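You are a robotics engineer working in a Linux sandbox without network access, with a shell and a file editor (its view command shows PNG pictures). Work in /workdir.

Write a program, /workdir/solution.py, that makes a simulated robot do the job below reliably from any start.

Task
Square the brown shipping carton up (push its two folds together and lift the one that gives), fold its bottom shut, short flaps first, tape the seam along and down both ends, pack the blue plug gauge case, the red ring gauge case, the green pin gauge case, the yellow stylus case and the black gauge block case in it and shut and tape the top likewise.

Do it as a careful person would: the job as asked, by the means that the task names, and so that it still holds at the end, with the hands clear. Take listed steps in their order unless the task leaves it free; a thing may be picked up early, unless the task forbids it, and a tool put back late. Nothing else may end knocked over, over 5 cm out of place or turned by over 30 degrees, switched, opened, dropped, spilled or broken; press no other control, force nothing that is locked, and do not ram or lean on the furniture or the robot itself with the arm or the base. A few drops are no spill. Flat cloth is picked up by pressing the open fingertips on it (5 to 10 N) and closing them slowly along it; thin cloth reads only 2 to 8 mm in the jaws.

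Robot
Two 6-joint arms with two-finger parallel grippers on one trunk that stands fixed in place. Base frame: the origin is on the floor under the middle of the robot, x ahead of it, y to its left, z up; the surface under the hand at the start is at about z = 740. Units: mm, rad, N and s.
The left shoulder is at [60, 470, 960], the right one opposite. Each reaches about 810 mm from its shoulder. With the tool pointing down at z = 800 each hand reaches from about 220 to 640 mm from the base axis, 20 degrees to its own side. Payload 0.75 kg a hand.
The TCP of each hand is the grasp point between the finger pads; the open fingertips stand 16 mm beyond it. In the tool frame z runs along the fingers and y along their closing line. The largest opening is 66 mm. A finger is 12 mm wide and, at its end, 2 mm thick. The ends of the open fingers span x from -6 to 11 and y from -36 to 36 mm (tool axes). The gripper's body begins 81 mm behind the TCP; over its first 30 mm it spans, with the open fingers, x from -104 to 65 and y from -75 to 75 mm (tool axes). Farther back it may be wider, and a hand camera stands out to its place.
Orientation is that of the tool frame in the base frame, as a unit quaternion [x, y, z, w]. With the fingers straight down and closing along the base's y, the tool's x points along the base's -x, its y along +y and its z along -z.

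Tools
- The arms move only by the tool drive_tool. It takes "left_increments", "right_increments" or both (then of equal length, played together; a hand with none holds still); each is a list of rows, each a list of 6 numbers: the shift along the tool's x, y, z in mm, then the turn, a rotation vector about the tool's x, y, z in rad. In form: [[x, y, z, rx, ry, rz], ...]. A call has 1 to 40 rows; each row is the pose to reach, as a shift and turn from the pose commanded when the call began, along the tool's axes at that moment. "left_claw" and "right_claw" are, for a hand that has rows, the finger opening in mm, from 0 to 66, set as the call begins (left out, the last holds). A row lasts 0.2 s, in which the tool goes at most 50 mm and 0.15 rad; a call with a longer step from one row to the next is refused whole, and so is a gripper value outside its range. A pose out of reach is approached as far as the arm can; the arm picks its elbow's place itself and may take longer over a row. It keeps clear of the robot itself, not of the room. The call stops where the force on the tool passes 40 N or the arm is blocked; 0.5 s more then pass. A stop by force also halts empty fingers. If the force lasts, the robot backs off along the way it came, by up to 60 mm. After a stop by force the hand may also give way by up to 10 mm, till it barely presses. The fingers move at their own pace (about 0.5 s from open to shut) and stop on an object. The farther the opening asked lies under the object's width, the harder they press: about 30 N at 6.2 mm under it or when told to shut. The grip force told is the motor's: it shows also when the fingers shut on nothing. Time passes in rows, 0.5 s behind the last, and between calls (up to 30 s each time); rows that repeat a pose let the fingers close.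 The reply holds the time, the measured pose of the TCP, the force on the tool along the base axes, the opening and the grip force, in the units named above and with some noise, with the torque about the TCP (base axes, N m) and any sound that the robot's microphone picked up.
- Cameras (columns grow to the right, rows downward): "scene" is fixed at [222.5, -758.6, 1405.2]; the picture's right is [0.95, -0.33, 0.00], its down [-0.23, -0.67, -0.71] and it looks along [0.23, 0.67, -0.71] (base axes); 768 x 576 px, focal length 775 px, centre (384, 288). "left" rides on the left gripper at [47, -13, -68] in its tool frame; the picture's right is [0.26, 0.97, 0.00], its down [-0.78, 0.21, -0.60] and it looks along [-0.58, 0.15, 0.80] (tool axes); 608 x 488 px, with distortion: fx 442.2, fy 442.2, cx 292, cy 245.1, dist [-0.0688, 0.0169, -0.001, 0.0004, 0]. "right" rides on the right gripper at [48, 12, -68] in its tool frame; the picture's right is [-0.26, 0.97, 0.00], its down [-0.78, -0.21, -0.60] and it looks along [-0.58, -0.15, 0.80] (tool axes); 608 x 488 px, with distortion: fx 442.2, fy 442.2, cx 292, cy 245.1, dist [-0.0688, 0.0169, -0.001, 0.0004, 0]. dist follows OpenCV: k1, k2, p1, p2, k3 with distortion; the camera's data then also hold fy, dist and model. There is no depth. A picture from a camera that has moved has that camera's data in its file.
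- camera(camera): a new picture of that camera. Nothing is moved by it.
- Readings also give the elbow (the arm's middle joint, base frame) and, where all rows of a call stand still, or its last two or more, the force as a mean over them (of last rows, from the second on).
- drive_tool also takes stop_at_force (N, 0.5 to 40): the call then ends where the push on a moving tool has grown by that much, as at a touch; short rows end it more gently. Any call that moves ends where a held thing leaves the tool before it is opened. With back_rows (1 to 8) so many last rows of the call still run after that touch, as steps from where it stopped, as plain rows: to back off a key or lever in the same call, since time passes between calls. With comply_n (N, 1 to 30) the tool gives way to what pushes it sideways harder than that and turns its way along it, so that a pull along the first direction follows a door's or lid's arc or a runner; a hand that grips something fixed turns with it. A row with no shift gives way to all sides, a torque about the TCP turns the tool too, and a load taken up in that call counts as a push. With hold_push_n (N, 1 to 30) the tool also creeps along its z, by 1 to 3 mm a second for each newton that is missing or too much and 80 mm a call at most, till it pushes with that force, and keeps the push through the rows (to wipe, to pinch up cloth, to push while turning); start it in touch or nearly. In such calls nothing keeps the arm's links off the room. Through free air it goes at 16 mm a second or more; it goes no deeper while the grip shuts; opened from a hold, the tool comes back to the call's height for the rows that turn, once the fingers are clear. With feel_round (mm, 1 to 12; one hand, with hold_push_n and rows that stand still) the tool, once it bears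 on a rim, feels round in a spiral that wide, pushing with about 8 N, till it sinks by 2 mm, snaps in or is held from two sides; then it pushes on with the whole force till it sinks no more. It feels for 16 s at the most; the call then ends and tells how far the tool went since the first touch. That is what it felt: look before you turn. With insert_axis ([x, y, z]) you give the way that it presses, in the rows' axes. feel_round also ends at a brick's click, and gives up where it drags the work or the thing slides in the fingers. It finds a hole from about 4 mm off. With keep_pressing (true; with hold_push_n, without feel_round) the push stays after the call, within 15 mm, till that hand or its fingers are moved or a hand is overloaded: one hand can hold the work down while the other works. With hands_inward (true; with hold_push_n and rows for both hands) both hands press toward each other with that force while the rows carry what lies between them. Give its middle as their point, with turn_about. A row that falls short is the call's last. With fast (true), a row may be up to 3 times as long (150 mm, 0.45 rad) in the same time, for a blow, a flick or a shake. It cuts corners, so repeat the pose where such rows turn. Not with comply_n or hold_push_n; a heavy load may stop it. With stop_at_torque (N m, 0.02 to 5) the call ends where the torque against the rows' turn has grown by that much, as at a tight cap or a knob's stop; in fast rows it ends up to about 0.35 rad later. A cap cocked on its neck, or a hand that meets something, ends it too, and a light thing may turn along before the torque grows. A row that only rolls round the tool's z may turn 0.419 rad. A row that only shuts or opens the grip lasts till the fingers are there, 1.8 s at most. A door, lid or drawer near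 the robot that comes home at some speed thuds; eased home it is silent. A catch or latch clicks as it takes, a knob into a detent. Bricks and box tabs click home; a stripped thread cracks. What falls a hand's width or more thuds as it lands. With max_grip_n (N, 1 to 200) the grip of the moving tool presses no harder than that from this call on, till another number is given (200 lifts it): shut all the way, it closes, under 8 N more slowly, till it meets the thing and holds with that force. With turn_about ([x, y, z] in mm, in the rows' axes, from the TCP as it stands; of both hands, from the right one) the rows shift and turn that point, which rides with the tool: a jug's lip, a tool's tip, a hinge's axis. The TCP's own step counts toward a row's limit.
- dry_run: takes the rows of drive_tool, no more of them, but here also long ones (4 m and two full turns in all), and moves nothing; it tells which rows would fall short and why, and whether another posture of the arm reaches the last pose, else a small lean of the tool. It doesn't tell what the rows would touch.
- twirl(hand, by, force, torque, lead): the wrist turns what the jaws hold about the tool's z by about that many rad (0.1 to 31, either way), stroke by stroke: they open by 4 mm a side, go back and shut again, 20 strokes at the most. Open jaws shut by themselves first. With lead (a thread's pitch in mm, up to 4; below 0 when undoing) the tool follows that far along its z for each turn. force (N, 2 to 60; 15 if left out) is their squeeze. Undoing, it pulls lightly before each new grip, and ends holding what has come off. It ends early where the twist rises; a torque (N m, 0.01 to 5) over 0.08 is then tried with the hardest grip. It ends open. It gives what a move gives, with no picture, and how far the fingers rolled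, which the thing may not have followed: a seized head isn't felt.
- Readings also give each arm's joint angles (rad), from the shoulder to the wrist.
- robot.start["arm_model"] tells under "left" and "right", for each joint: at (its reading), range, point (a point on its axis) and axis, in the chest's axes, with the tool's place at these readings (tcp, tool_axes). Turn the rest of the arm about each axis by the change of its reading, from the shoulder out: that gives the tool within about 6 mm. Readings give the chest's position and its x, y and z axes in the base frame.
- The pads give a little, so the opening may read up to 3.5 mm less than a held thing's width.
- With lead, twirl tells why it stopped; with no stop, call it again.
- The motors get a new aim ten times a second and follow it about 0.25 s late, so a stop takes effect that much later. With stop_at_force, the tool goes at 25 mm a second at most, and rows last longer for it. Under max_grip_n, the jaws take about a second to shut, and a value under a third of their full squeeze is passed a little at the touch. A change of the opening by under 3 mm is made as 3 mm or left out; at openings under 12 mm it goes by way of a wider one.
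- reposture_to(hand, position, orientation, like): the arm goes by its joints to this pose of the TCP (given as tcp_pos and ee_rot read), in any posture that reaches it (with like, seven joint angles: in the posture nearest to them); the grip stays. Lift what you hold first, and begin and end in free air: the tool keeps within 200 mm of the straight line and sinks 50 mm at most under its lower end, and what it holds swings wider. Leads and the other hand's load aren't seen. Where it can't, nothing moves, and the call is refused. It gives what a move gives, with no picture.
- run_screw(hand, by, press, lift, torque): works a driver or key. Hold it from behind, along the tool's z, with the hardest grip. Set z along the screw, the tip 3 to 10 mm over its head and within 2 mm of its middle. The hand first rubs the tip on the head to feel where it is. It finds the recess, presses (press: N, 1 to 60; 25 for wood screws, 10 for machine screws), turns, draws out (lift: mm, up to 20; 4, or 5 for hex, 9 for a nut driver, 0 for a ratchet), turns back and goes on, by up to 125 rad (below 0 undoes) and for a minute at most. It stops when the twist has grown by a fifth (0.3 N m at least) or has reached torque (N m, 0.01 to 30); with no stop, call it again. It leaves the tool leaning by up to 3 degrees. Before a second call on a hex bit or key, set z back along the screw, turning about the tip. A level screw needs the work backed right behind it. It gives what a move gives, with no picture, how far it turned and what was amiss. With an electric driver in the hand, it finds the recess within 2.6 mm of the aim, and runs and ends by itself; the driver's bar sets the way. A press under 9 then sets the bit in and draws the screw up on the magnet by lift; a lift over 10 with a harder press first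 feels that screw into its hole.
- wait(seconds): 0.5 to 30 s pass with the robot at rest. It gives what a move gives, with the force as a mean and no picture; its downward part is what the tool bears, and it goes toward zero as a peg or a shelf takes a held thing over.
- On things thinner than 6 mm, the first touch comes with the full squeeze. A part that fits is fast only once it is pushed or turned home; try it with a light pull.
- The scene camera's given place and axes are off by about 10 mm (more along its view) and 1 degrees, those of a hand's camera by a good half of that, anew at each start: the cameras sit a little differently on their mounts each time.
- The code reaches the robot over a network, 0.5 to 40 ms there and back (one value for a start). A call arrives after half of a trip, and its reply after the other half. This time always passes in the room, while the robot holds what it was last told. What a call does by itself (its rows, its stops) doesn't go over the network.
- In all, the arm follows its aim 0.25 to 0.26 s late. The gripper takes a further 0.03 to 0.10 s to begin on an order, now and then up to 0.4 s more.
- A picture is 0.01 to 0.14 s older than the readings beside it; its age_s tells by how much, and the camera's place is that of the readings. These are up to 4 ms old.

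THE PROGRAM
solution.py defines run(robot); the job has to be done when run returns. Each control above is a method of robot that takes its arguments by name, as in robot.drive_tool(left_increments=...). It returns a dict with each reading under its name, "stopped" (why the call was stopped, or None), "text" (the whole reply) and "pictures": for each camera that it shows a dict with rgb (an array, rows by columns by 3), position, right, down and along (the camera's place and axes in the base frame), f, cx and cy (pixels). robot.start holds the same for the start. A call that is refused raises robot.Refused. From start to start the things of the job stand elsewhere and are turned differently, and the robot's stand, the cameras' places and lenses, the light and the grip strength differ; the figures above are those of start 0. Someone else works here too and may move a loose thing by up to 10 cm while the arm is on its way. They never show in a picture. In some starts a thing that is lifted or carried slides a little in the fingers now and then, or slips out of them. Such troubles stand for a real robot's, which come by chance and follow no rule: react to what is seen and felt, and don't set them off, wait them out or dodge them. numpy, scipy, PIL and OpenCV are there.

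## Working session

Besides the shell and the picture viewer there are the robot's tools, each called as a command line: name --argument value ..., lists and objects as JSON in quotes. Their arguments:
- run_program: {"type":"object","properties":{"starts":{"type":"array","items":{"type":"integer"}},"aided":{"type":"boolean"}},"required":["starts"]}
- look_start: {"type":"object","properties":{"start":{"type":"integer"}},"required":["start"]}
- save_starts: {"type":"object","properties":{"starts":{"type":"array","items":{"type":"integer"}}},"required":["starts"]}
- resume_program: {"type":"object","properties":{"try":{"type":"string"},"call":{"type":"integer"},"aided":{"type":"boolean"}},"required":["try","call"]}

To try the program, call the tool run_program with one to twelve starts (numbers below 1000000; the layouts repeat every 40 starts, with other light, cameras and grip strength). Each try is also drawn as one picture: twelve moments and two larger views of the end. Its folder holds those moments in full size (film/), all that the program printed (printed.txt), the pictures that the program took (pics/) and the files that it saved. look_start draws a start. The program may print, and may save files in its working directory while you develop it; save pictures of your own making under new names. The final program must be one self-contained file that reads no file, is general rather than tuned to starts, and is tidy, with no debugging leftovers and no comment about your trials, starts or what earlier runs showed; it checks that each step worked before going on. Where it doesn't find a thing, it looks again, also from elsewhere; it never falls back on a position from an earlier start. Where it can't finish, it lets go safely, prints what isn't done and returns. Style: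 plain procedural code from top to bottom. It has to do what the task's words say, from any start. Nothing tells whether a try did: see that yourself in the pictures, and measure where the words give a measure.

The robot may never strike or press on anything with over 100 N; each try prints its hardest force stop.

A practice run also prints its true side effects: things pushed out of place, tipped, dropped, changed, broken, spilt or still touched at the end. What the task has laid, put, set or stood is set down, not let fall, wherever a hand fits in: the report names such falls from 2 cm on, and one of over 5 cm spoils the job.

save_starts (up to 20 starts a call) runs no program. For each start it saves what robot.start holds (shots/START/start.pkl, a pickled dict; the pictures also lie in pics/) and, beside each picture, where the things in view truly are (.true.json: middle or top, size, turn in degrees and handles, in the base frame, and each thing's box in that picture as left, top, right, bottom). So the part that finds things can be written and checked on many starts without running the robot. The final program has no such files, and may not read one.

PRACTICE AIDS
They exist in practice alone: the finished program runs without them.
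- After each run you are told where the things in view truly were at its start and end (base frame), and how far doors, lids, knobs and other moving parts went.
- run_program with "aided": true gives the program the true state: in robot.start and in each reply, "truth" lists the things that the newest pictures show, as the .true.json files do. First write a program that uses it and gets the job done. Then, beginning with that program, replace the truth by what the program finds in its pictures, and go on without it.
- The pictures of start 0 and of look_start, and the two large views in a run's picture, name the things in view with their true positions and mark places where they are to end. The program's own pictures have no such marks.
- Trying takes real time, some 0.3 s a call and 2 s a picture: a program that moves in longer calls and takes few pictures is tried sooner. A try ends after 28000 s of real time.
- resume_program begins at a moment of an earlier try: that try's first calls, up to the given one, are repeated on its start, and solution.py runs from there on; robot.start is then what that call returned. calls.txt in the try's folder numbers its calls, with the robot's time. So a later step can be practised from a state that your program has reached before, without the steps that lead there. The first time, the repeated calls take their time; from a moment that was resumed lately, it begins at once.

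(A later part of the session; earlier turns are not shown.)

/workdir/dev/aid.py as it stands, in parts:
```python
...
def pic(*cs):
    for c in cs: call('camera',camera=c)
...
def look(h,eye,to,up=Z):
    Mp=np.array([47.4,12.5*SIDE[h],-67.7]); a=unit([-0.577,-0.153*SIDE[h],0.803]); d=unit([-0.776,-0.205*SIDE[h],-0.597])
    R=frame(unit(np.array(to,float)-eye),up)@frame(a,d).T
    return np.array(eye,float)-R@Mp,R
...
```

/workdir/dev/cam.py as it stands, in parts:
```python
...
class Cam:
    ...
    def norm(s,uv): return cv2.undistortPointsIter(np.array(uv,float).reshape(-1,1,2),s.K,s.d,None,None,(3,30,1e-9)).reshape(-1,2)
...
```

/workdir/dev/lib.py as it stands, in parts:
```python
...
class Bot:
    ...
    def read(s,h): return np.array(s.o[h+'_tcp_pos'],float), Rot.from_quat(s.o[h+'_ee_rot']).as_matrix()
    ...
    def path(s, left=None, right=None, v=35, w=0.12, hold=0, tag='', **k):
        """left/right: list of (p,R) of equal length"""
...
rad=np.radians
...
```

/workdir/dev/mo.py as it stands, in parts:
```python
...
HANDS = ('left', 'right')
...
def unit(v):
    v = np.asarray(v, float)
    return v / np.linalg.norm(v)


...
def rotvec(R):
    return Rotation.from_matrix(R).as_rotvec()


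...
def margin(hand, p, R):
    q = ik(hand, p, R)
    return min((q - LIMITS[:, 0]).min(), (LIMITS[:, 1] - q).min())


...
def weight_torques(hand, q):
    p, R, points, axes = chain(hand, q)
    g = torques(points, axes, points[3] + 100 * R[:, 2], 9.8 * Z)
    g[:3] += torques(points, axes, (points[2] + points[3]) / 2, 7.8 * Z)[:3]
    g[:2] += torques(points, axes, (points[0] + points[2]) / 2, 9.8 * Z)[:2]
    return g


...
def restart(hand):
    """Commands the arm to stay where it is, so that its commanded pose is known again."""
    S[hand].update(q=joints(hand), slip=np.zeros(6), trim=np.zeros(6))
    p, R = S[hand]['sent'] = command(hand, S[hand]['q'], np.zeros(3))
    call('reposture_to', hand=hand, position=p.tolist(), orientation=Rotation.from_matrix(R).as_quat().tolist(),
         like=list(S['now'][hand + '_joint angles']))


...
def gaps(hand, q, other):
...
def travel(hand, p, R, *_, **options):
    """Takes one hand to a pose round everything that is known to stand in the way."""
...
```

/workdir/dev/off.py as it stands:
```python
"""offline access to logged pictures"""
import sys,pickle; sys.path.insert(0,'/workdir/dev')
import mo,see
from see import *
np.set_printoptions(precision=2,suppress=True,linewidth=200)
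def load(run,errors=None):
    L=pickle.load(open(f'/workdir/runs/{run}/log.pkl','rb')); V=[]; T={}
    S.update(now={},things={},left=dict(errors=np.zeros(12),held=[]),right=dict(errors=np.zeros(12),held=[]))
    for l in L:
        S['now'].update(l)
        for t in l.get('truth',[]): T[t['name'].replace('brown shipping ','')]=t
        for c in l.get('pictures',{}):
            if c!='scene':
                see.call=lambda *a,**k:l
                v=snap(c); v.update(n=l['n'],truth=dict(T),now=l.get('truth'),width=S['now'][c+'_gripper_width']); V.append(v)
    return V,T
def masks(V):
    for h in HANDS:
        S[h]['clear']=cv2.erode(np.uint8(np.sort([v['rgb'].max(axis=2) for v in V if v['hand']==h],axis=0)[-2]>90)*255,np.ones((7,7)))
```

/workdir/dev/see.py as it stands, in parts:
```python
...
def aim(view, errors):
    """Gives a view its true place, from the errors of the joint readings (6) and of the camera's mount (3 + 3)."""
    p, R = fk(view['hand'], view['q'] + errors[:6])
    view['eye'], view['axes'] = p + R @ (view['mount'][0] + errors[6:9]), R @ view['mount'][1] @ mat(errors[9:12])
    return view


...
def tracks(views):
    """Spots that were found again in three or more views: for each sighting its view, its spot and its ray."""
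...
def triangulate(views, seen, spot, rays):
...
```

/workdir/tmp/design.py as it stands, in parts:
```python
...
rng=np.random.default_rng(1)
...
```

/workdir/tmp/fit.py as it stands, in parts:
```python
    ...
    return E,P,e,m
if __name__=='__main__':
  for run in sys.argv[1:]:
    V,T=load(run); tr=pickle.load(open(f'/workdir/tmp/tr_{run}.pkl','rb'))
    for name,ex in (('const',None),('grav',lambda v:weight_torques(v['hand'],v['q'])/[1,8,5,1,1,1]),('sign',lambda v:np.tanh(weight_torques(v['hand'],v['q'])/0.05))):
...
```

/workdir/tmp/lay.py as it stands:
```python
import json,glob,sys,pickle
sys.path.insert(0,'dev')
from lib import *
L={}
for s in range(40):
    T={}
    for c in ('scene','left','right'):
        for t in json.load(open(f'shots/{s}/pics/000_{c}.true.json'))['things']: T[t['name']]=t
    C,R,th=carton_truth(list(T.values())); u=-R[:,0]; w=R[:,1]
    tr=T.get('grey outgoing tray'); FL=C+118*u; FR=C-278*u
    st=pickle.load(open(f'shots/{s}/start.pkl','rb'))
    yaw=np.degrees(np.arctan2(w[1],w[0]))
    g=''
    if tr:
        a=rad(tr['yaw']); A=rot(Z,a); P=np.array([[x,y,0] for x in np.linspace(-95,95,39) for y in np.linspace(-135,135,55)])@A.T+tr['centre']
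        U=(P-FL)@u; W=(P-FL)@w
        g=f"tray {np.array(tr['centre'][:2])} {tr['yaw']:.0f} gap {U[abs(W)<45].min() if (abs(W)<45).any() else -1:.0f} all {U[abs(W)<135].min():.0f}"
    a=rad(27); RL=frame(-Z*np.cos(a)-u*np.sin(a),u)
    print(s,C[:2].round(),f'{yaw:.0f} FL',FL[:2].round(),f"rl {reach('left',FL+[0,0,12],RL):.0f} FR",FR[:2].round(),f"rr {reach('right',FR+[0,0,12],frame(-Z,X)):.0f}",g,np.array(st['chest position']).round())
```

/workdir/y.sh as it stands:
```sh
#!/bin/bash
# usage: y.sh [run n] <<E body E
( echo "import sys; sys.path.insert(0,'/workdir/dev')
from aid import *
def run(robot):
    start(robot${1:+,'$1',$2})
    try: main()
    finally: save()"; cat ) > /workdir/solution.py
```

View /workdir/tmp/a.png

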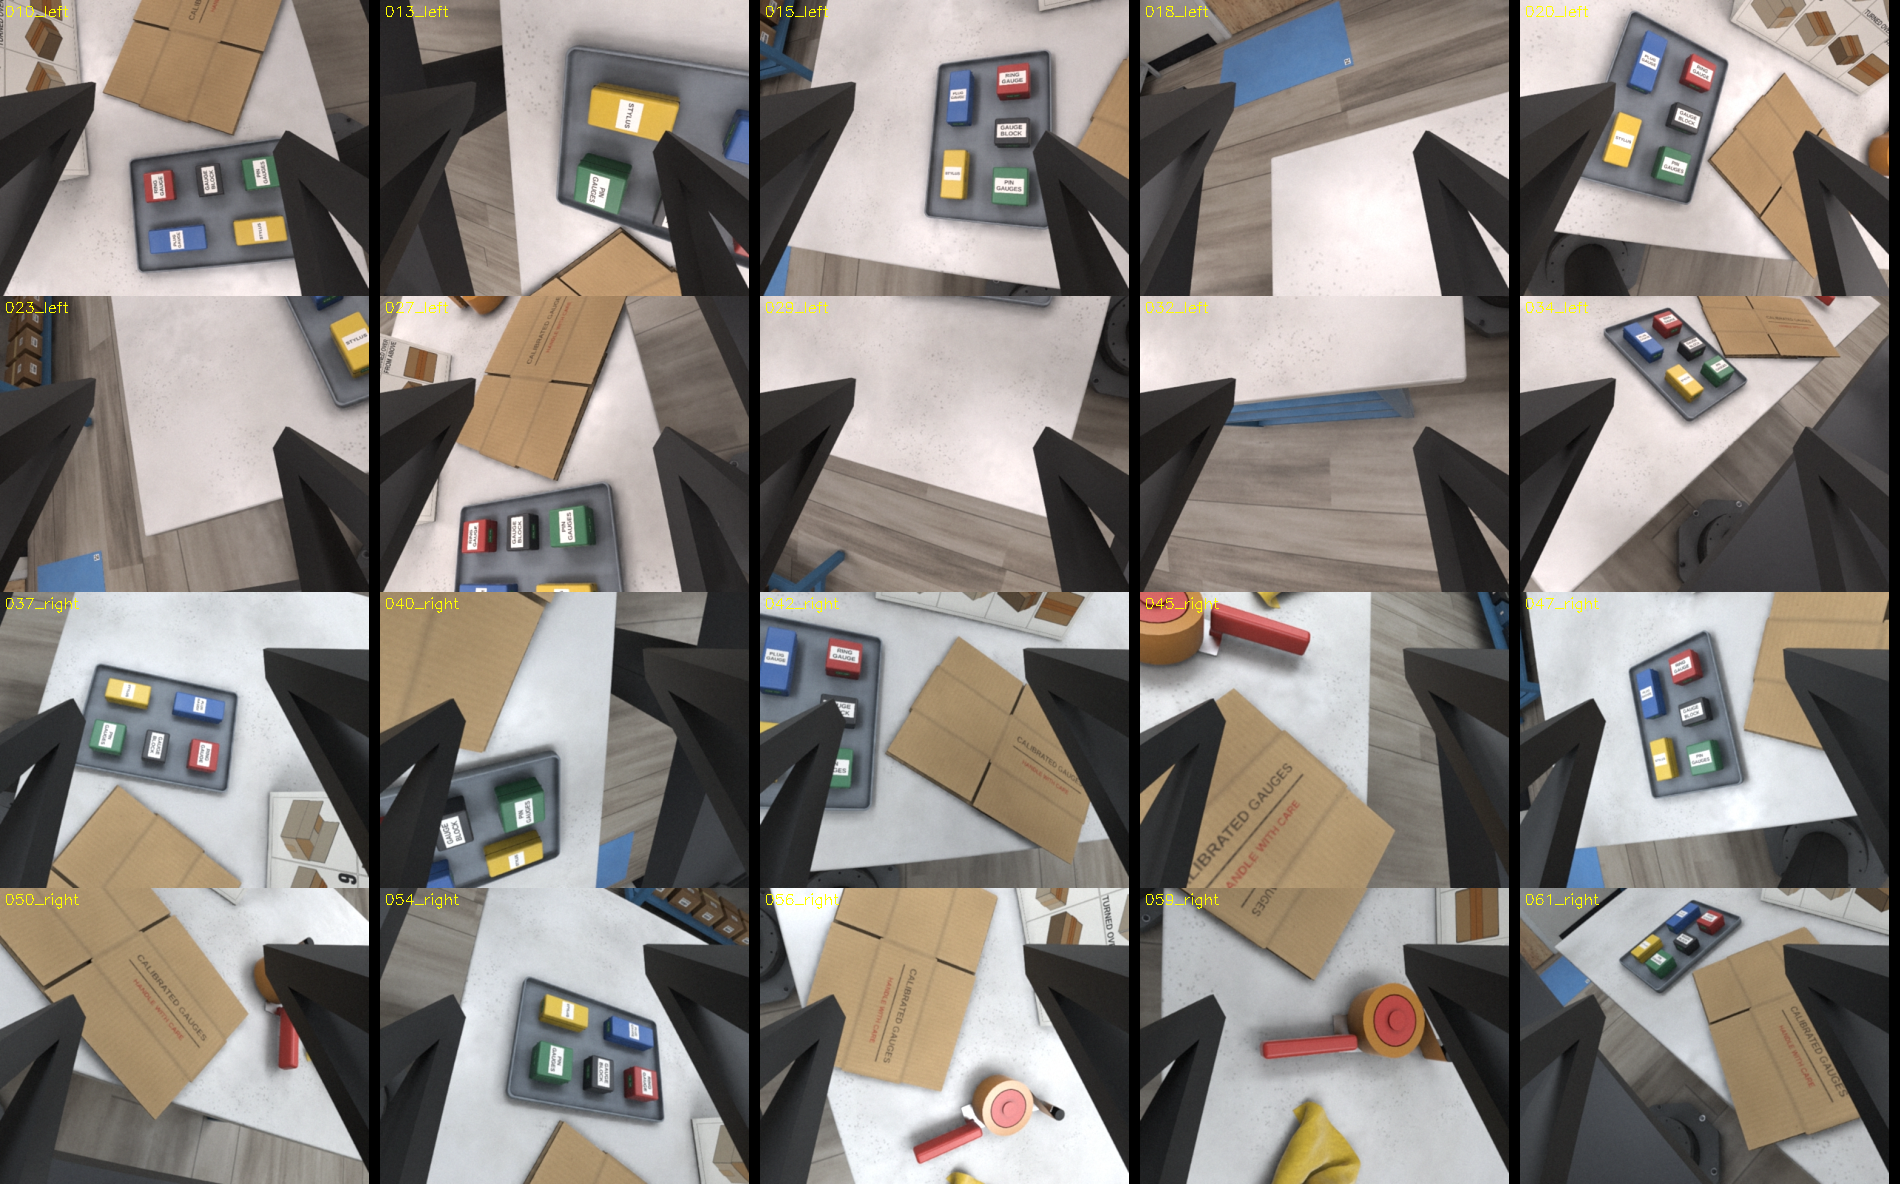

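```bash
cd /workdir; python3 tmp/fit.py 056_start27 056_start7 056_start13 056_start22 2>&1 | cut -c1-220; cat runs/056_start13/solution.py; python3 - <<'E'
import pickle
L=pickle.load(open('/workdir/runs/056_start13/log.pkl','rb'))
l=[l for l in L if l.get('truth')][3]
for t in l['truth']: print(t)
E
```

```text
056_start27 const med 0.46 ok 0.72 table 29 [734.3  735.54 737.96] t1
     [-2.37  0.27 -0.09  5.58  0.19  1.92] [ 5.6 -6.6 -6.7] [0.42 0.41 0.09] []
     [-1.2   0.4  -0.09  3.73 -1.39 -2.54] [ 3.9 -1.2  3. ] [-0.17 -0.17 -0.47] []
056_start27 grav med 0.37 ok 0.93 table 41 [739.77 740.53 742.13] t4
     [-2.34 -0.8   0.31  5.62  0.3   1.91] [ 4.1 -4.8 -9.5] [ 0.5   0.19 -0.09] [-0.84  0.28  0.49  0.38 -0.  ]
     [-1.06 -0.19  1.    3.69 -1.27 -2.65] [ 4.  -2.7 -0.1] [-0.23 -0.07 -0.4 ] [-0.39  1.14  0.54  0.34  0.  ]
056_start27 sign med 0.42 ok 0.76 table 29 [733.94 735.96 737.42] t3
     [-2.35 -0.74  0.16  5.61  0.24  2.02] [ 6.  -6.4 -6.2] [0.4  0.33 0.01] [-0.67 -0.02 -0.09  0.01 -0.  ]
     [-1.06  0.22  0.08  3.71 -1.37 -2.46] [3.9 0.2 3.5] [-0.15 -0.25 -0.52] [ 0.05 -0.01 -0.12 -0.06  0.  ]
056_start7 const med 0.30 ok 0.92 table 0  t1
     [ 0.45  0.05 -0.55 -3.42  3.97 -3.21] [-2.8 -0.7 -9.7] [-0.31 -0.01  0.47] []
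     [-0.86 -0.91  0.41  3.29  0.6   2.61] [-6.8  4.9  1.1] [0.22 0.16 0.43] []
056_start7 grav med 0.26 ok 0.96 table 0  t3
     [ 0.59 -0.21 -0.32 -3.22  4.04 -2.96] [-2.8 -1.5 -9.4] [-0.24  0.02  0.46] [ 0.06  0.07 -0.26  0.03 -0.  ]
     [-0.78 -1.12  0.57  3.27  0.74  2.57] [-5.1  5.9 -2.7] [0.03 0.18 0.41] [-0.54  0.17  0.41  0.27  0.  ]
056_start7 sign med 0.29 ok 0.95 table 0  t3
     [ 0.49  0.27 -0.68 -3.49  4.   -3.14] [ -1.8  -1.7 -10.2] [-0.52  0.01  0.49] [-0.05  0.08  0.11 -0.   -0.  ]
     [-0.84 -0.67  0.25  3.27  0.61  2.54] [-5.7  4.6  1. ] [0.06 0.22 0.47] [ 0.07 -0.03  0.08  0.01  0.  ]
056_start13 const med 0.29 ok 0.97 table 21 [739.94 740.47 741.03] t1
     [ 0.66 -0.13 -0.36 -2.85 -1.94  0.58] [ 0.4 -3.2  5.4] [-0.4  -0.51 -0.45] []
     [ 0.51 -0.46  0.16 -0.96 -3.44  1.33] [-7.5  1.9  0.2] [ 0.35 -0.63 -0.32] []
056_start13 grav med 0.22 ok 0.97 table 21 [740.03 740.27 740.63] t4
     [ 0.64 -0.08 -0.44 -2.85 -1.95  0.53] [ 0.4 -2.9  5.5] [-0.34 -0.52 -0.45] [ 0.05 -0.14 -0.08  0.03  0.  ]
     [ 0.48 -0.41  0.13 -0.94 -3.44  1.36] [-7.   2.3  0.1] [ 0.36 -0.66 -0.33] [ 0.04 -0.07 -0.15  0.03  0.  ]
056_start13 sign med 0.23 ok 0.97 table 21 [740.7  741.31 741.98] t4
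     [ 0.59 -0.26 -0.3  -2.83 -1.92  0.55] [ 0.8 -3.4  5.1] [-0.43 -0.49 -0.43] [-0.08  0.03  0.01  0.04 -0.  ]
     [ 0.48 -0.37  0.12 -0.94 -3.43  1.29] [-6.3  2.6 -0.2] [ 0.23 -0.69 -0.35] [ 0.08 -0.01  0.01  0.05  0.  ]
056_start22 const med 0.32 ok 0.96 table 110 [738.78 739.86 740.71] t1
     [ 0.45  0.1   0.11 -1.85 -0.8  -0.5 ] [-6.3 -1.8  5.2] [-0.32 -0.32 -0.11] []
     [ 0.24 -0.02  0.07 -0.72 -1.05 -1.02] [ 0.6  2.  -7.4] [-0.37 -0.07 -0.21] []
056_start22 grav med 0.26 ok 0.96 table 109 [739.34 740.79 741.73] t3
     [ 0.51 -0.01  0.63 -1.85 -0.79 -0.44] [-6.4 -1.8  4.7] [-0.31 -0.35 -0.14] [-0.09  0.56  0.03 -0.01 -0.  ]
     [ 0.3  -0.33  0.64 -0.73 -1.06 -1.02] [ 0.2  1.7 -7.7] [-0.31 -0.06 -0.19] [-0.19  0.51 -0.02 -0.09  0.  ]
056_start22 sign med 0.30 ok 0.96 table 110 [739.26 740.08 740.78] t4
     [ 0.45  0.27  0.01 -1.88 -0.8  -0.53] [-5.8 -2.2  5. ] [-0.44 -0.3  -0.09] [ 0.06 -0.    0.09  0.02 -0.  ]
     [ 0.2   0.02  0.05 -0.71 -1.05 -1.02] [ 0.7  2.2 -7.5] [-0.37 -0.1  -0.22] [ 0.06 -0.01 -0.    0.01  0.  ]
import sys; sys.path.insert(0,'/workdir/dev')
from aid import *
def run(robot):
    start(robot)
    try: main()
    finally: save()
VIEWS=[[0.54, 0.56, 0.78, 0.78, 1.38, 1.63],[0.61, 0.85, 0.74, 0.2, 2.02, -1.19],[1.23, 0.83, 0.54, -0.92, 1.76, -2.51],[0.65, 0.59, 1.39, -0.8, 2.02, -1.52],
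[0.93, -0.03, 1.69, -0.55, 0.94, -1.81],[1.43, -0.3, 2.27, -1.02, 1.4, -2.14],[0.89, -0.02, 2.11, 1.59, 0.46, 0.53],[0.19, -0.31, 1.75, 0.41, 1.3, 1.58],[-0.75, -0.05, 1.88, 0.71, 1.6, 0.31],[-0.82, -0.8, 2.56, 1.21, 1.71, 1.37]]
def main():
    S['things']['table']=(np.array([500,0,700.]),np.eye(3),np.array([900,1500,140.]))
    S['things']['card']=(np.array([608,-170,884.]),rot(Y,rad(37)),np.array([5,600,180.]))
    for h in HANDS: S[h]['offset']*=0; restart(h)
    for h in HANDS: travel(h,*fk(h,VIEWS[-1]),speed=40,turn=0.14)
    pic('scene')
    for h in HANDS:
        for q in VIEWS:
            travel(h,*fk(h,q),speed=40,turn=0.14,hold=1); pic(h)
    pic('scene')
    g=T.get('red tape gun'); print(g and (g['centre'],g['yaw']))
{'name': 'blue plug gauge case', 'centre': [549.0, 111.0, 758.0], 'size': [36.0, 90.0, 28.0], 'yaw': -92.0, 'tilt': 0, 'foot_top_z': [744.0, 772.0]}
{'name': 'brown shipping carton inside', 'top': [450.0, -184.0, 823.0], 'size': [218.0, 148.0], 'yaw': -120.0}
{'name': 'red ring gauge case', 'centre': [566.0, 24.0, 759.0], 'size': [48.0, 48.0, 30.0], 'yaw': -92.0, 'tilt': 0, 'foot_top_z': [744.0, 774.0]}
{'name': 'green pin gauge case', 'centre': [404.0, 30.0, 760.0], 'size': [48.0, 52.0, 32.0], 'yaw': -92.0, 'tilt': 0, 'foot_top_z': [744.0, 776.0]}
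{'name': 'yellow stylus case', 'centre': [422.0, 115.0, 757.0], 'size': [36.0, 75.0, 26.0], 'yaw': -92.0, 'tilt': 0, 'foot_top_z': [744.0, 770.0]}
{'name': 'black gauge block case', 'centre': [484.0, 27.0, 758.0], 'size': [50.0, 40.0, 28.0], 'yaw': -92.0, 'tilt': 0, 'foot_top_z': [744.0, 772.0]}
{'name': 'grey outgoing tray', 'centre': [485.0, 67.0, 748.0], 'size': [190.0, 270.0, 16.0], 'yaw': -92.0, 'tilt': 0, 'foot_top_z': [740.0, 756.0]}
{'name': 'brown shipping carton back bottom flap', 'centre': [329.0, -299.0, 751.0], 'handles': [[283.0, -315.0, 751.0]], 'moves': 'turns', 'axis': [-0.5, -0.87, 0.0], 'pivot': [365.0, -319.0, 751.0], 'now': 0.0, 'shut_open': [90.0, 0.0]}
{'name': 'brown shipping carton left bottom flap', 'centre': [430.0, -132.0, 748.0], 'handles': [[389.0, -138.0, 749.0]], 'moves': 'turns', 'axis': [-0.5, -0.87, 0.03], 'pivot': [465.0, -152.0, 748.0], 'now': 0.0, 'shut_open': [90.0, 0.0]}
{'name': 'brown shipping carton front bottom flap', 'centre': [409.0, -160.0, 742.0], 'handles': [[400.0, -112.0, 742.0]], 'moves': 'turns', 'axis': [0.5, 0.87, 0.0], 'pivot': [445.0, -181.0, 742.0], 'now': 0.0, 'shut_open': [90.0, 0.0]}
{'name': 'brown shipping carton right bottom flap', 'centre': [315.0, -331.0, 745.0], 'handles': [[300.0, -293.0, 744.0]], 'moves': 'turns', 'axis': [0.5, 0.87, -0.03], 'pivot': [351.0, -352.0, 745.0], 'now': -0.0, 'shut_open': [90.0, 0.0]}
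{'name': 'brown shipping carton back wall', 'centre': [409.0, -345.0, 751.0], 'moves': 'turns', 'axis': [-0.87, 0.5, 0.0], 'pivot': [351.0, -444.0, 749.0], 'now': 178.0, 'shut_open': [90.0, 0.0]}
{'name': 'brown shipping carton left wall', 'centre': [506.0, -176.0, 748.0], 'moves': 'turns', 'axis': [-0.87, 0.5, 0.0], 'pivot': [466.0, -245.0, 749.0], 'now': 2.0, 'shut_open': [90.0, 0.0]}
{'name': 'brown shipping carton right wall', 'centre': [391.0, -375.0, 745.0], 'moves': 'turns', 'axis': [-0.87, 0.5, 0.0], 'pivot': [431.0, -306.0, 743.0], 'now': 2.0, 'shut_open': [90.0, 0.0]}
{'name': 'brown shipping carton back top flap', 'centre': [488.0, -390.0, 751.0], 'handles': [[516.0, -406.0, 751.0]], 'moves': 'turns', 'axis': [0.5, 0.87, 0.0], 'pivot': [453.0, -370.0, 751.0], 'now': 0.0, 'shut_open': [90.0, 0.0]}
{'name': 'brown shipping carton front top flap', 'centre': [568.0, -252.0, 742.0], 'handles': [[596.0, -268.0, 742.0]], 'moves': 'turns', 'axis': [-0.5, -0.87, 0.0], 'pivot': [532.0, -231.0, 742.0], 'now': 0.0, 'shut_open': [90.0, 0.0]}
```

```bash
cd /workdir; cat > tmp/fit2.py <<'E'
import sys,time; sys.path.insert(0,'/workdir/dev')
from off import *
SP=np.array([.04]*6+[6]*3+[.01]*3)
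QM=np.array([.5,.1,1.6,0,1.4,0])
MODELS=dict(const=lambda v:np.zeros((0,6)),
 grav=lambda v:np.diag(weight_torques(v['hand'],v['q'])/[1,8,5,1,1,1])[1:5],
 scale=lambda v:np.diag(v['q']-QM),
 sin=lambda v:np.vstack([np.diag(np.sin(v['q'])-np.sin(QM)),np.diag(np.cos(v['q'])-np.cos(QM))]),
 dirn=lambda v:np.diag(v['dir'])*.3,
 )
MODELS['gs']=lambda v:np.vstack([MODELS['grav'](v),MODELS['scale'](v)])
def fit(V,tr,extra):
    seen,spot,rays=tr
    B=[extra(v) for v in V]; ne=len(B[0])
    sp=np.r_[SP,[.01]*ne]; x=np.zeros(2*len(sp))
    def setx(x):
        E=x.reshape(2,-1)*sp
        for v,b in zip(V,B):
            e=E[HANDS.index(v['hand'])].copy(); e[:6]+=e[12:]@b
            aim(v,e)
        return E
    def res(x,w):
        setx(x); return np.r_[(triangulate(V,seen,spot,rays)[1]*w[:,None]).ravel(),x*.5]
    for s in (30,10,4,2,1,1,1):
        setx(x); e=np.linalg.norm(triangulate(V,seen,spot,rays)[1],axis=1); m=np.zeros(spot.max()+1); np.maximum.at(m,spot,e)
        w=1/np.sqrt(1+(m[spot]/s)**4)
        x=least_squares(res,x,args=(w,),max_nfev=3).x
    E=setx(x); P,r=triangulate(V,seen,spot,rays); e=np.linalg.norm(r,axis=1); m=np.zeros(spot.max()+1); np.maximum.at(m,spot,e)
    return E,P,e,m
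if __name__=='__main__':
  for run in sys.argv[1:]:
    V,T=load(run); tr=pickle.load(open(f'/workdir/tmp/tr_{run}.pkl','rb'))
    L=pickle.load(open(f'/workdir/runs/{run}/log.pkl','rb'))
    for v in V: v['dir']=[l for l in L if l['n']==v['n']][0]['state'][v['hand']]['slip']
    for name,ex in MODELS.items():
        E,P,e,m=fit(V,tr,ex); ok=m<2
        z=P[ok,2]; zt=z[(z<744)&(z>733)]
        print(run,name,'med %.3f cost %.3f ok %.2f'%(np.median(e),np.mean(np.minimum(e,1)**2)**.5,ok.mean()),'table',len(zt),np.percentile(zt,[10,50,90]) if len(zt) else '')
        if name!='const':
          for h in E: print('         ',np.degrees(h[12:]))
E
python3 tmp/fit2.py 056_start27 056_start7 056_start22 056_start9 2>&1 | cut -c1-160
```

```text
056_start27 const med 0.445 cost 0.648 ok 0.70 table 29 [734.32 735.6  738.25]
056_start27 grav med 0.341 cost 0.512 ok 0.93 table 36 [741.76 742.61 743.59]
          [-0.73  1.34  0.64  0.33]
          [-0.41  2.69  0.78  0.28]
056_start27 scale med 0.373 cost 0.547 ok 0.89 table 39 [737.62 738.92 741.46]
          [ 0.11 -0.25 -0.56 -0.28 -0.18 -0.06]
          [ 0.16  0.19 -0.1  -0.04  0.18  0.08]
056_start27 sin med 0.259 cost 0.417 ok 0.97 table 36 [739.73 742.17 743.15]
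          [ 0.22  0.25 -0.77  0.36 -0.66 -0.05 -0.35  0.19  0.09  0.24 -0.31 -0.05]
          [ 0.09 -0.54 -0.58  0.33 -0.97 -0.01  0.01 -1.34  0.27  0.14 -0.32 -0.1 ]
056_start27 dirn med 0.337 cost 0.506 ok 0.95 table 42 [736.59 738.68 740.94]
          [ 0.06  0.17 -0.39 -0.12 -0.42  0.24]
          [ 0.17  0.07 -0.22  0.14 -0.17  0.56]
056_start27 gs med 0.288 cost 0.446 ok 0.97 table 28 [742.22 743.44 743.84]
          [-0.12  1.95  0.69  0.32  0.13 -0.04 -0.22 -0.11 -0.07  0.03]
          [ 2.35  0.81  0.64  0.53 -0.02  1.42 -0.4  -0.02 -0.07 -0.  ]
056_start7 const med 0.304 cost 0.479 ok 0.92 table 0 
056_start7 grav med 0.253 cost 0.418 ok 0.97 table 0 
          [ 0.12  0.25 -0.07  0.08]
          [-0.54  0.7   0.5   0.23]
056_start7 scale med 0.194 cost 0.379 ok 0.96 table 0 
          [ 0.42  0.78  0.46 -0.11  0.23  0.13]
          [0.09 0.18 0.08 0.01 0.21 0.03]
056_start7 sin med 0.174 cost 0.363 ok 0.96 table 0 
          [ 0.23  0.83  0.17 -0.17 -0.21  0.25  0.08  0.84 -0.38  0.47 -0.34  0.33]
          [ 0.21 -0.05 -0.24 -0.03  0.17 -0.04 -0.01 -0.22 -0.03 -0.   -0.13  0.06]
056_start7 dirn med 0.185 cost 0.371 ok 0.96 table 1 [742.96 742.96 742.96]
          [-0.3  -0.27 -0.33 -0.25 -0.21 -0.16]
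          [ 0.03  0.02 -0.02 -0.05  0.04 -0.17]
056_start7 gs med 0.171 cost 0.366 ok 0.97 table 0 
          [-0.85 -0.39  0.24  0.09  0.3   0.1   0.47 -0.2   0.23  0.12]
          [ 0.02  0.08  0.06  0.24  0.13  0.02 -0.14  0.09  0.17 -0.04]
056_start22 const med 0.319 cost 0.469 ok 0.96 table 110 [738.75 739.85 740.74]
056_start22 grav med 0.250 cost 0.418 ok 0.96 table 109 [739.37 740.81 741.81]
          [-0.05  0.83  0.03 -0.06]
          [-0.17  0.85  0.   -0.15]
056_start22 scale med 0.200 cost 0.385 ok 0.95 table 105 [739.1  740.02 740.53]
          [-0.07 -0.17 -0.14 -0.12  0.12  0.02]
          [-0.21 -0.23 -0.24 -0.08 -0.05  0.02]
056_start22 sin med 0.162 cost 0.340 ok 0.96 table 109 [740.09 740.54 740.98]
          [-0.09  0.02 -0.27 -0.04  0.04  0.02 -0.15  0.8   0.05  0.26 -0.08 -0.01]
          [-0.01 -0.06 -0.43 -0.07  0.07  0.04  0.09  0.72  0.15 -0.14  0.02 -0.14]
056_start22 dirn med 0.202 cost 0.369 ok 0.96 table 109 [737.89 739.   740.69]
          [-0.02  0.06  0.04 -0.14 -0.05  0.03]
          [ 0.05  0.23  0.08  0.   -0.13  0.23]
056_start22 gs med 0.161 cost 0.348 ok 0.96 table 109 [740.37 740.89 741.39]
          [-1.48  0.71  0.04 -0.02 -0.02 -1.2  -0.03 -0.1   0.13  0.04]
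          [-1.58  1.57  0.06 -0.08 -0.1  -1.32 -0.15 -0.01 -0.07  0.03]
056_start9 const med 0.275 cost 0.417 ok 0.97 table 23 [738.11 739.25 740.26]
056_start9 grav med 0.231 cost 0.376 ok 0.97 table 24 [736.94 737.91 738.36]
          [ 0.24  0.39 -0.16 -0.16]
          [ 0.13 -0.13 -0.08  0.  ]
056_start9 scale med 0.204 cost 0.365 ok 0.97 table 23 [737.59 738.78 739.28]
          [-0.09 -0.04  0.03 -0.05 -0.04 -0.01]
          [ 0.09  0.17  0.14 -0.    0.04  0.02]
056_start9 sin med 0.186 cost 0.352 ok 0.97 table 24 [735.98 737.43 738.62]
          [-0.06 -0.11 -0.14 -0.13  0.39 -0.    0.08  0.14 -0.04 -0.12  0.2  -0.04]
          [ 0.04 -0.02  0.17 -0.03 -0.06  0.05  0.04 -0.26 -0.08  0.13 -0.05  0.09]
056_start9 dirn med 0.191 cost 0.359 ok 0.97 table 23 [737.02 737.46 738.69]
          [-0.04  0.04  0.13 -0.07  0.03 -0.07]
          [-0.11 -0.12 -0.01 -0.1   0.09 -0.09]
056_start9 gs med 0.190 cost 0.357 ok 0.97 table 25 [736.21 737.37 738.5 ]
          [-0.25  0.24 -0.27 -0.18 -0.07 -0.19  0.1   0.08 -0.01 -0.  ]
          [-0.17  0.29  0.14 -0.15  0.08  0.15  0.21 -0.13  0.02  0.03]
```

```bash
cd /workdir; cat > tmp/d2.py <<'E'
exec(open('/workdir/tmp/design.py').read().split('C=[]')[0])
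S['things']['card']=(np.array([560+108,-170,740+144.]),rot(Y,rad(37)),np.array([5,600,180.]))
C=[]
while len(C)<70:
    eye=rng.uniform([200,-600,960],[520,60,1250]); to=np.r_[rng.uniform([280,-200],[430,130]),742]
    a=rng.uniform(0,2*np.pi); p,R=look(h,eye,to,np.array([np.cos(a),np.sin(a),0]))
    if margin(h,p,R)<0.12: continue
    q=ik(h,p,R)
    if gaps(h,q,far).min()<15 or unit(to-eye)[2]>-0.68: continue
    C.append(q)
cur=np.array([.6,.2,1.6,0,1.4,.6]); O=[]
while C:
    i=np.argmin([np.abs((q-cur)*[3,3,2,1,1,1]).max() for q in C]); cur=C.pop(i); O.append(cur.round(2).tolist())
print(O)
E
python3 tmp/d2.py > tmp/v70.txt; python3 tmp/lay.py | sed -n '28p;8p'; ./y.sh <<E
VIEWS=$(cat tmp/v70.txt)
def main():
    PAD[0]=1500
    S['things']['table']=(np.array([500,0,700.]),np.eye(3),np.array([900,1500,140.]))
    S['things']['card']=(np.array([668,-170,884.]),rot(Y,rad(37)),np.array([5,600,180.]))
    for h in HANDS: S[h]['offset']*=0; restart(h)
    for h in HANDS: travel(h,*fk(h,[-0.82, -0.8, 2.56, 1.21, 1.71, 1.37]),speed=40,turn=0.14)
    for q in VIEWS:
        try: travel('right',*fk('right',q),speed=40,turn=0.14,hold=1); pic('right')
        except Trouble as e: print(e)
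E
python3 - <<'E'
import json
for c in('scene','left','right'):
  for t in json.load(open(f'/workdir/shots/27/pics/000_{c}.true.json'))['things']:
    if 'leaf' in t['name']: print(t)
E
```

```text
7 [ 500. -200.] 10 FL [478. -84.] rl 615 FR [ 550. -473.] rr 490 tray [525.  62.] -85 gap 42 all 34 [  0.  -0. 960.]
27 [314.  -8.] -23 FL [359. 100.] rl 441 FR [ 205. -264.] rr 252 tray [330. 260.] -90 gap 52 all 15 [  0.   0. 960.]
```

```bash
cd /workdir; sed -i 's/560+108/510+108/' tmp/d2.py; python3 tmp/d2.py > tmp/v70.txt; sed -i "s/^VIEWS=.*/VIEWS=$(cat tmp/v70.txt)/; s/668,-170/618,-170/" solution.py; cat solution.py | cut -c1-200
```

```text
import sys; sys.path.insert(0,'/workdir/dev')
from aid import *
def run(robot):
    start(robot)
    try: main()
    finally: save()
VIEWS=[[0.74, 0.27, 1.66, 0.5, 1.47, 0.19], [0.79, 0.04, 1.34, 0.21, 1.77, -0.28], [0.6, -0.02, 1.59, 0.84, 1.67, 0.36], [0.64, -0.04, 1.84, 0.21, 1.48, -0.3], [0.47, -0.08, 1.97, 0.61, 1.4, -0.24], [
def main():
    PAD[0]=1500
    S['things']['table']=(np.array([500,0,700.]),np.eye(3),np.array([900,1500,140.]))
    S['things']['card']=(np.array([618,-170,884.]),rot(Y,rad(37)),np.array([5,600,180.]))
    for h in HANDS: S[h]['offset']*=0; restart(h)
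    for h in HANDS: travel(h,*fk(h,[-0.82, -0.8, 2.56, 1.21, 1.71, 1.37]),speed=40,turn=0.14)
    for q in VIEWS:
        try: travel('right',*fk('right',q),speed=40,turn=0.14,hold=1); pic('right')
        except Trouble as e: print(e)
```

run_program --starts '[27]' --aided true

```text
start 27: the program ran to its end; ended at 166 s after 146 calls; force stops 0; side effects: none; picture: runs/057_start27/film.png
truly, at the start (base frame, mm): brown shipping carton middle [314.0, -8.0, 742.0], turned -113.0 degrees; blue plug gauge case middle [392.0, 306.0, 758.0], turned -90.0 degrees; brown shipping carton inside top [273.0, 9.0, 823.0], turned -113.0 degrees; red ring gauge case middle [412.0, 220.0, 759.0], turned -90.0 degrees; green pin gauge case middle [250.0, 220.0, 760.0], turned -90.0 degrees; yellow stylus case middle [265.0, 306.0, 757.0], turned -90.0 degrees; black gauge block case middle [330.0, 220.0, 758.0], turned -90.0 degrees; grey outgoing tray middle [330.0, 260.0, 748.0], turned -90.0 degrees; brown shipping carton left wall middle [327.0, 24.0, 748.0], turned to 2.0 degrees (shut 90.0, open 0.0); brown shipping carton left bottom flap middle [247.0, 58.0, 748.0], turned to 0.0 degrees (shut 90.0, open 0.0); brown shipping carton front bottom flap middle [229.0, 27.0, 742.0], turned to 0.0 degrees (shut 90.0, open 0.0); brown shipping carton left top flap middle [408.0, -10.0, 748.0], turned to 0.0 degrees (shut 90.0, open 0.0); brown shipping carton front top flap middle [398.0, -44.0, 742.0], turned to 0.0 degrees (shut 90.0, open 0.0); brown shipping carton back wall middle [251.0, -156.0, 751.0], turned to 178.0 degrees (shut 90.0, open 0.0); brown shipping carton back bottom flap middle [167.0, -120.0, 751.0], turned to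 0.0 degrees (shut 90.0, open 0.0); brown shipping carton back top flap middle [335.0, -191.0, 751.0], turned to 0.0 degrees (shut 90.0, open 0.0)
truly, at the end (base frame, mm): brown shipping carton middle [314.0, -8.0, 742.0], turned -113.0 degrees; blue plug gauge case middle [392.0, 306.0, 758.0], turned -90.0 degrees; brown shipping carton inside top [273.0, 9.0, 823.0], turned -113.0 degrees; red ring gauge case middle [412.0, 220.0, 759.0], turned -90.0 degrees; green pin gauge case middle [250.0, 220.0, 760.0], turned -90.0 degrees; yellow stylus case middle [265.0, 306.0, 757.0], turned -90.0 degrees; black gauge block case middle [330.0, 220.0, 758.0], turned -90.0 degrees; brown shipping carton left bottom flap middle [247.0, 58.0, 748.0], turned to 0.0 degrees (shut 90.0, open 0.0); brown shipping carton front bottom flap middle [229.0, 27.0, 742.0], turned to 0.0 degrees (shut 90.0, open 0.0); brown shipping carton left wall middle [327.0, 24.0, 748.0], turned to 2.0 degrees (shut 90.0, open 0.0); brown shipping carton left top flap middle [408.0, -10.0, 748.0], turned to 0.0 degrees (shut 90.0, open 0.0); brown shipping carton back bottom flap middle [167.0, -120.0, 751.0], turned to 0.0 degrees (shut 90.0, open 0.0); brown shipping carton front top flap middle [398.0, -44.0, 742.0], turned to 0.0 degrees (shut 90.0, open 0.0); brown shipping carton back wall middle [251.0, -156.0, 751.0], turned to 178.0 degrees (shut 90.0, open 0.0); brown shipping carton back top flap middle [335.0, -191.0, 751.0], turned to 0.0 degrees (shut 90.0, open 0.0); grey outgoing tray middle [330.0, 260.0, 748.0], turned -90.0 degrees
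truly, parts that move: brown shipping carton left wall turns from 90 (shut) to 0 (open) degrees: 2 at the start, 2 to 2 on the way, 2 at the end; brown shipping carton left bottom flap turns from 90 (shut) to 0 (open) degrees: 0 at the start, 0 to 0 on the way, 0 at the end; brown shipping carton front bottom flap turns from 90 (shut) to 0 (open) degrees: 0 at the start, 0 to 0 on the way, 0 at the end; brown shipping carton left top flap turns from 90 (shut) to 0 (open) degrees: 0 at the start, 0 to 0 on the way, 0 at the end; brown shipping carton front top flap turns from 90 (shut) to 0 (open) degrees: 0 at the start, 0 to 0 on the way, 0 at the end; brown shipping carton back wall turns from 90 (shut) to 0 (open) degrees: 178 at the start, 178 to 178 on the way, 178 at the end; brown shipping carton back bottom flap turns from 90 (shut) to 0 (open) degrees: 0 at the start, 0 to 0 on the way, 0 at the end; brown shipping carton back top flap turns from 90 (shut) to 0 (open) degrees: 0 at the start, 0 to 0 on the way, 0 at the end
```

```bash
cd /workdir; cat > tmp/f70.py <<'E'
import sys,time; sys.path.insert(0,'/workdir/dev'); sys.path.insert(0,'/workdir/tmp')
from fit2 import *
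run='057_start27'
V,T=load(run)
S['right']['clear']=cv2.erode(np.uint8(np.sort([v['rgb'].max(axis=2) for v in V],axis=0)[-5]>90)*255,np.ones((7,7)))
L=pickle.load(open(f'/workdir/runs/{run}/log.pkl','rb'))
for v in V:
    v['dir']=[l for l in L if l['n']==v['n']][0]['state'][v['hand']]['slip']
    aim(v,np.r_[rad([-1.2,.4,-.09,3.73,-1.39,-2.54]),3.9,-1.2,3,rad([-.17,-.17,-.47])])
t=time.time(); tr=tracks(V); print(time.time()-t,tr[1].max(),np.bincount(tr[0]))
for v in V: del v['rgb']
pickle.dump((V,tr),open('/workdir/tmp/f70.pkl','wb'))
E
python3 tmp/f70.py
```

```text
24.14763116836548 1755 [397 311 204 451 462 375 359 364 398 256 264 339 368 382 314 260 374 366 422 314 311 254 205 332 329 239 314 180 143 143 371 206 385 307 262 409 223 288 342 436 125 370 422 277 282 303 417 210 347
 489 506 405 464 282 291 306 155 237 253 146 304 284 300 343 368 423 263 409 142 318]
```

```bash
cd /workdir; cat > tmp/g70.py <<'E'
import sys,time; sys.path.insert(0,'/workdir/dev'); sys.path.insert(0,'/workdir/tmp')
from fit2 import *
V,tr=pickle.load(open('/workdir/tmp/f70.pkl','rb')); seen,spot,rays=tr
E0=np.r_[rad([-1.2,.4,-.09,3.73,-1.39,-2.54]),3.9,-1.2,3,rad([-.17,-.17,-.47])]
# free BA by alternation + LM on per-view 6 joint errors with weak prior
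import scipy.sparse as sp
n=len(V); D=np.zeros((n,6))
def setd(D):
    for v,d in zip(V,D): e=E0.copy(); e[:6]+=d; aim(v,e)
def resid(P):
    eye=np.array([v['eye'] for v in V])[seen]; A=np.array([v['axes'] for v in V])[seen]
    c=np.einsum('nij,ni->nj',A,P[spot]-eye); return (c[:,:2]/c[:,2:]-rays[:,:2]/rays[:,2:])*442
setd(D); P,_=triangulate(V,*tr)
for s in (8,4,2,1,1,1,.7,.7):
    setd(D); r=resid(P); w=1/np.sqrt(1+((r**2).sum(1)/s**2)**2)
    m=np.zeros(len(P)); np.add.at(m,spot,w); w*=(m/np.bincount(spot))[spot]>0.5
    JD=[];JP=[]
    for k in range(6): d=D.copy(); d[:,k]+=1e-6; setd(d); JD.append((resid(P)-r)/1e-6)
    setd(D)
    for k in range(3): JP.append((resid(P+np.eye(3)[k]*1e-3)-r)/1e-3)
    J=np.stack(JD+JP,-1)*w[:,None,None]; cols=np.c_[seen[:,None]*6+np.arange(6),n*6+spot[:,None]*3+np.arange(3)]
    J=sp.coo_matrix((J.ravel(),(np.repeat(np.arange(2*len(r)),9),np.repeat(cols,2,axis=0).ravel())),shape=(2*len(r),n*6+3*len(P))).tocsr()
    pr=np.r_[np.full(n*6,1/.02**2),np.full(3*len(P),1e-4)]
    H=(J.T@J+sp.diags(pr)).tocsc(); g=J.T@(r*w[:,None]).ravel(); g[:n*6]+=D.ravel()/.02**2
    from scipy.sparse.linalg import spsolve
    x=-spsolve(H,g); D+=x[:n*6].reshape(n,6); P=P+x[n*6:].reshape(-1,3)
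    print(s,np.median(np.linalg.norm(r,axis=1)),(w>.5).mean())
setd(D); pickle.dump((V,P,w,D),open('/workdir/tmp/g70.pkl','wb'))
print(np.histogram(P[:,2],np.arange(730,800,2)))
E
python3 tmp/g70.py; cat > tmp/h70.py <<'E'
import sys,time; sys.path.insert(0,'/workdir/dev'); sys.path.insert(0,'/workdir/tmp')
from fit2 import *
V,P,w,D=pickle.load(open('/workdir/tmp/g70.pkl','rb'))
EY=np.array([v['eye'] for v in V]); AX=np.array([v['axes'] for v in V])
def harm(k): return lambda v:np.vstack([np.diag(np.sin(k*v['q'])),np.diag(np.cos(k*v['q']))])
M=dict(MODELS); M['sin2']=harm(2); M['sin3']=harm(3)
M['sgn']=lambda v:np.diag(np.tanh(weight_torques(v['hand'],v['q'])/0.05))[3:5]
def test(names):
    B=[np.vstack([M[k](v) for k in names]) for v in V]; ne=len(B[0]); sp=np.r_[SP,[.01]*ne]
    def res(x):
        E=x[7:]*sp; out=[]; G=mat(x[3:6]*.01)
        for v,b,e0,A in zip(V,B,EY,AX):
            e=E[:12].copy(); e[:6]+=E[12:]@b; aim(v,e)
            eye=(G@(e0-[350,0,740]))*(1+x[6]*.01)+[350,0,740]+x[:3]*5; A=G@A
            d=(np.r_[350,0,740]-eye)
            r=rotvec(v['axes']@A.T)
            out+=[(v['eye']-eye)/1.,np.degrees(r)*6]
        return np.r_[np.concatenate(out),x*.2]
    r=least_squares(res,np.zeros(7+len(sp)),max_nfev=6); e=r.fun[:6*len(V)].reshape(-1,2,3)
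    print(names,'pos %.2f rot %.3f'%(np.sqrt((e[:,0]**2).sum(1).mean()),np.sqrt((e[:,1]**2).sum(1).mean())/6),np.degrees(r.x[19:]*sp[12:]),r.x[:7])
for names in (['const'],['grav'],['scale'],['sin'],['sin2'],['sin3'],['dirn'],['sgn'],['dirn','sin'],['grav','sin'],['sgn','sin'],['sin','sin2'],['grav','dirn','sin']): test(names)
E
python3 tmp/h70.py
```

```text
8 1.132663312137974 0.9322171945701357
4 0.333212317478642 0.9171493212669684
2 0.3135654556031163 0.8765158371040724
1 0.2996836784846065 0.8083257918552036
1 0.2815585614392262 0.8070588235294117
1 0.277291595937162 0.8055203619909502
0.7 0.27595175392605054 0.7612217194570136
0.7 0.26561649418779565 0.7578280542986425
(array([ 16, 289, 156,  44,  27,  43,  60,  67, 567,  63,  24,  10,  12,  17,  25,  28,  60,  55,  37,  15,  14,   3,   4,   3,   4,   5,   2,   8,   3,   6,   5,   2,   3,   4]), array([730, 732, 734, 736, 738, 740, 742, 744, 746, 748, 750, 752, 754, 756, 758, 760, 762, 764, 766, 768, 770, 772, 774, 776, 778, 780, 782, 784, 786, 788, 790, 792, 794, 796, 798]))
['const'] pos 0.59 rot 0.088 [] [-0.11  0.09  0.7   0.31 -0.2  -0.04 -0.47]
['grav'] pos 0.58 rot 0.084 [-0.06  0.05  0.04  0.01] [-0.12  0.09  0.73  0.31 -0.22 -0.05 -0.46]
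['scale'] pos 0.59 rot 0.083 [ 0.    0.05  0.01  0.01 -0.03  0.01] [-0.12  0.08  0.68  0.3  -0.2  -0.05 -0.44]
['sin'] pos 0.58 rot 0.081 [ 0.01  0.05 -0.06  0.01  0.1   0.02 -0.   -0.02  0.    0.02  0.06  0.01] [-0.12  0.08  0.69  0.3  -0.2  -0.05 -0.45]
['sin2'] pos 0.58 rot 0.082 [-0.01  0.02  0.01  0.02  0.03  0.    0.01 -0.01  0.01  0.01 -0.01 -0.02] [-0.11  0.08  0.69  0.3  -0.2  -0.05 -0.47]
['sin3'] pos 0.57 rot 0.083 [-0.01  0.02  0.01  0.01 -0.   -0.01  0.02 -0.01 -0.01  0.01 -0.02 -0.01] [-0.11  0.08  0.67  0.29 -0.19 -0.04 -0.47]
['dirn'] pos 0.59 rot 0.087 [-0.01  0.   -0.03 -0.04 -0.02 -0.01] [-0.11  0.08  0.7   0.3  -0.2  -0.04 -0.49]
['sgn'] pos 0.58 rot 0.088 [0.02 0.01] [-0.1   0.1   0.75  0.33 -0.23 -0.04 -0.48]
['dirn', 'sin'] pos 0.58 rot 0.080 [-0.01 -0.01 -0.02 -0.04  0.01 -0.02  0.01  0.06 -0.07  0.01  0.1   0.02 -0.01 -0.03 -0.01  0.01  0.06  0.01] [-0.12  0.09  0.67  0.29 -0.19 -0.05 -0.44]
['grav', 'sin'] pos 0.56 rot 0.079 [-0.89  0.58  0.13 -0.01  0.02 -0.69 -0.06 -0.08  0.11  0.04  0.   -0.19 -0.01  0.01  0.06  0.01] [-0.12  0.09  0.77  0.32 -0.22 -0.05 -0.45]
['sgn', 'sin'] pos 0.58 rot 0.082 [ 0.    0.01  0.    0.04 -0.06  0.01  0.1   0.02  0.   -0.02  0.01  0.02  0.07  0.01] [-0.12  0.08  0.72  0.3  -0.2  -0.05 -0.46]
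['sin', 'sin2'] pos 0.55 rot 0.081 [ 0.82 -0.17 -0.04 -0.01  0.08  0.02  1.08 -0.94 -0.   -0.01  0.19  0.02 -0.41  0.13 -0.    0.02 -0.07 -0.   -0.11  0.25  0.01  0.01 -0.05 -0.02] [-0.1   0.08  0.69  0.3  -0.19 -0.07 -0.45]
['grav', 'dirn', 'sin'] pos 0.55 rot 0.078 [-0.88  0.59  0.12  0.   -0.01 -0.01 -0.03 -0.03  0.01 -0.02  0.02 -0.68 -0.07 -0.06  0.11  0.03 -0.   -0.19 -0.02  0.01  0.07  0.01] [-0.12  0.09  0.77  0.32 -0.22 -0.05 -0.46]
```

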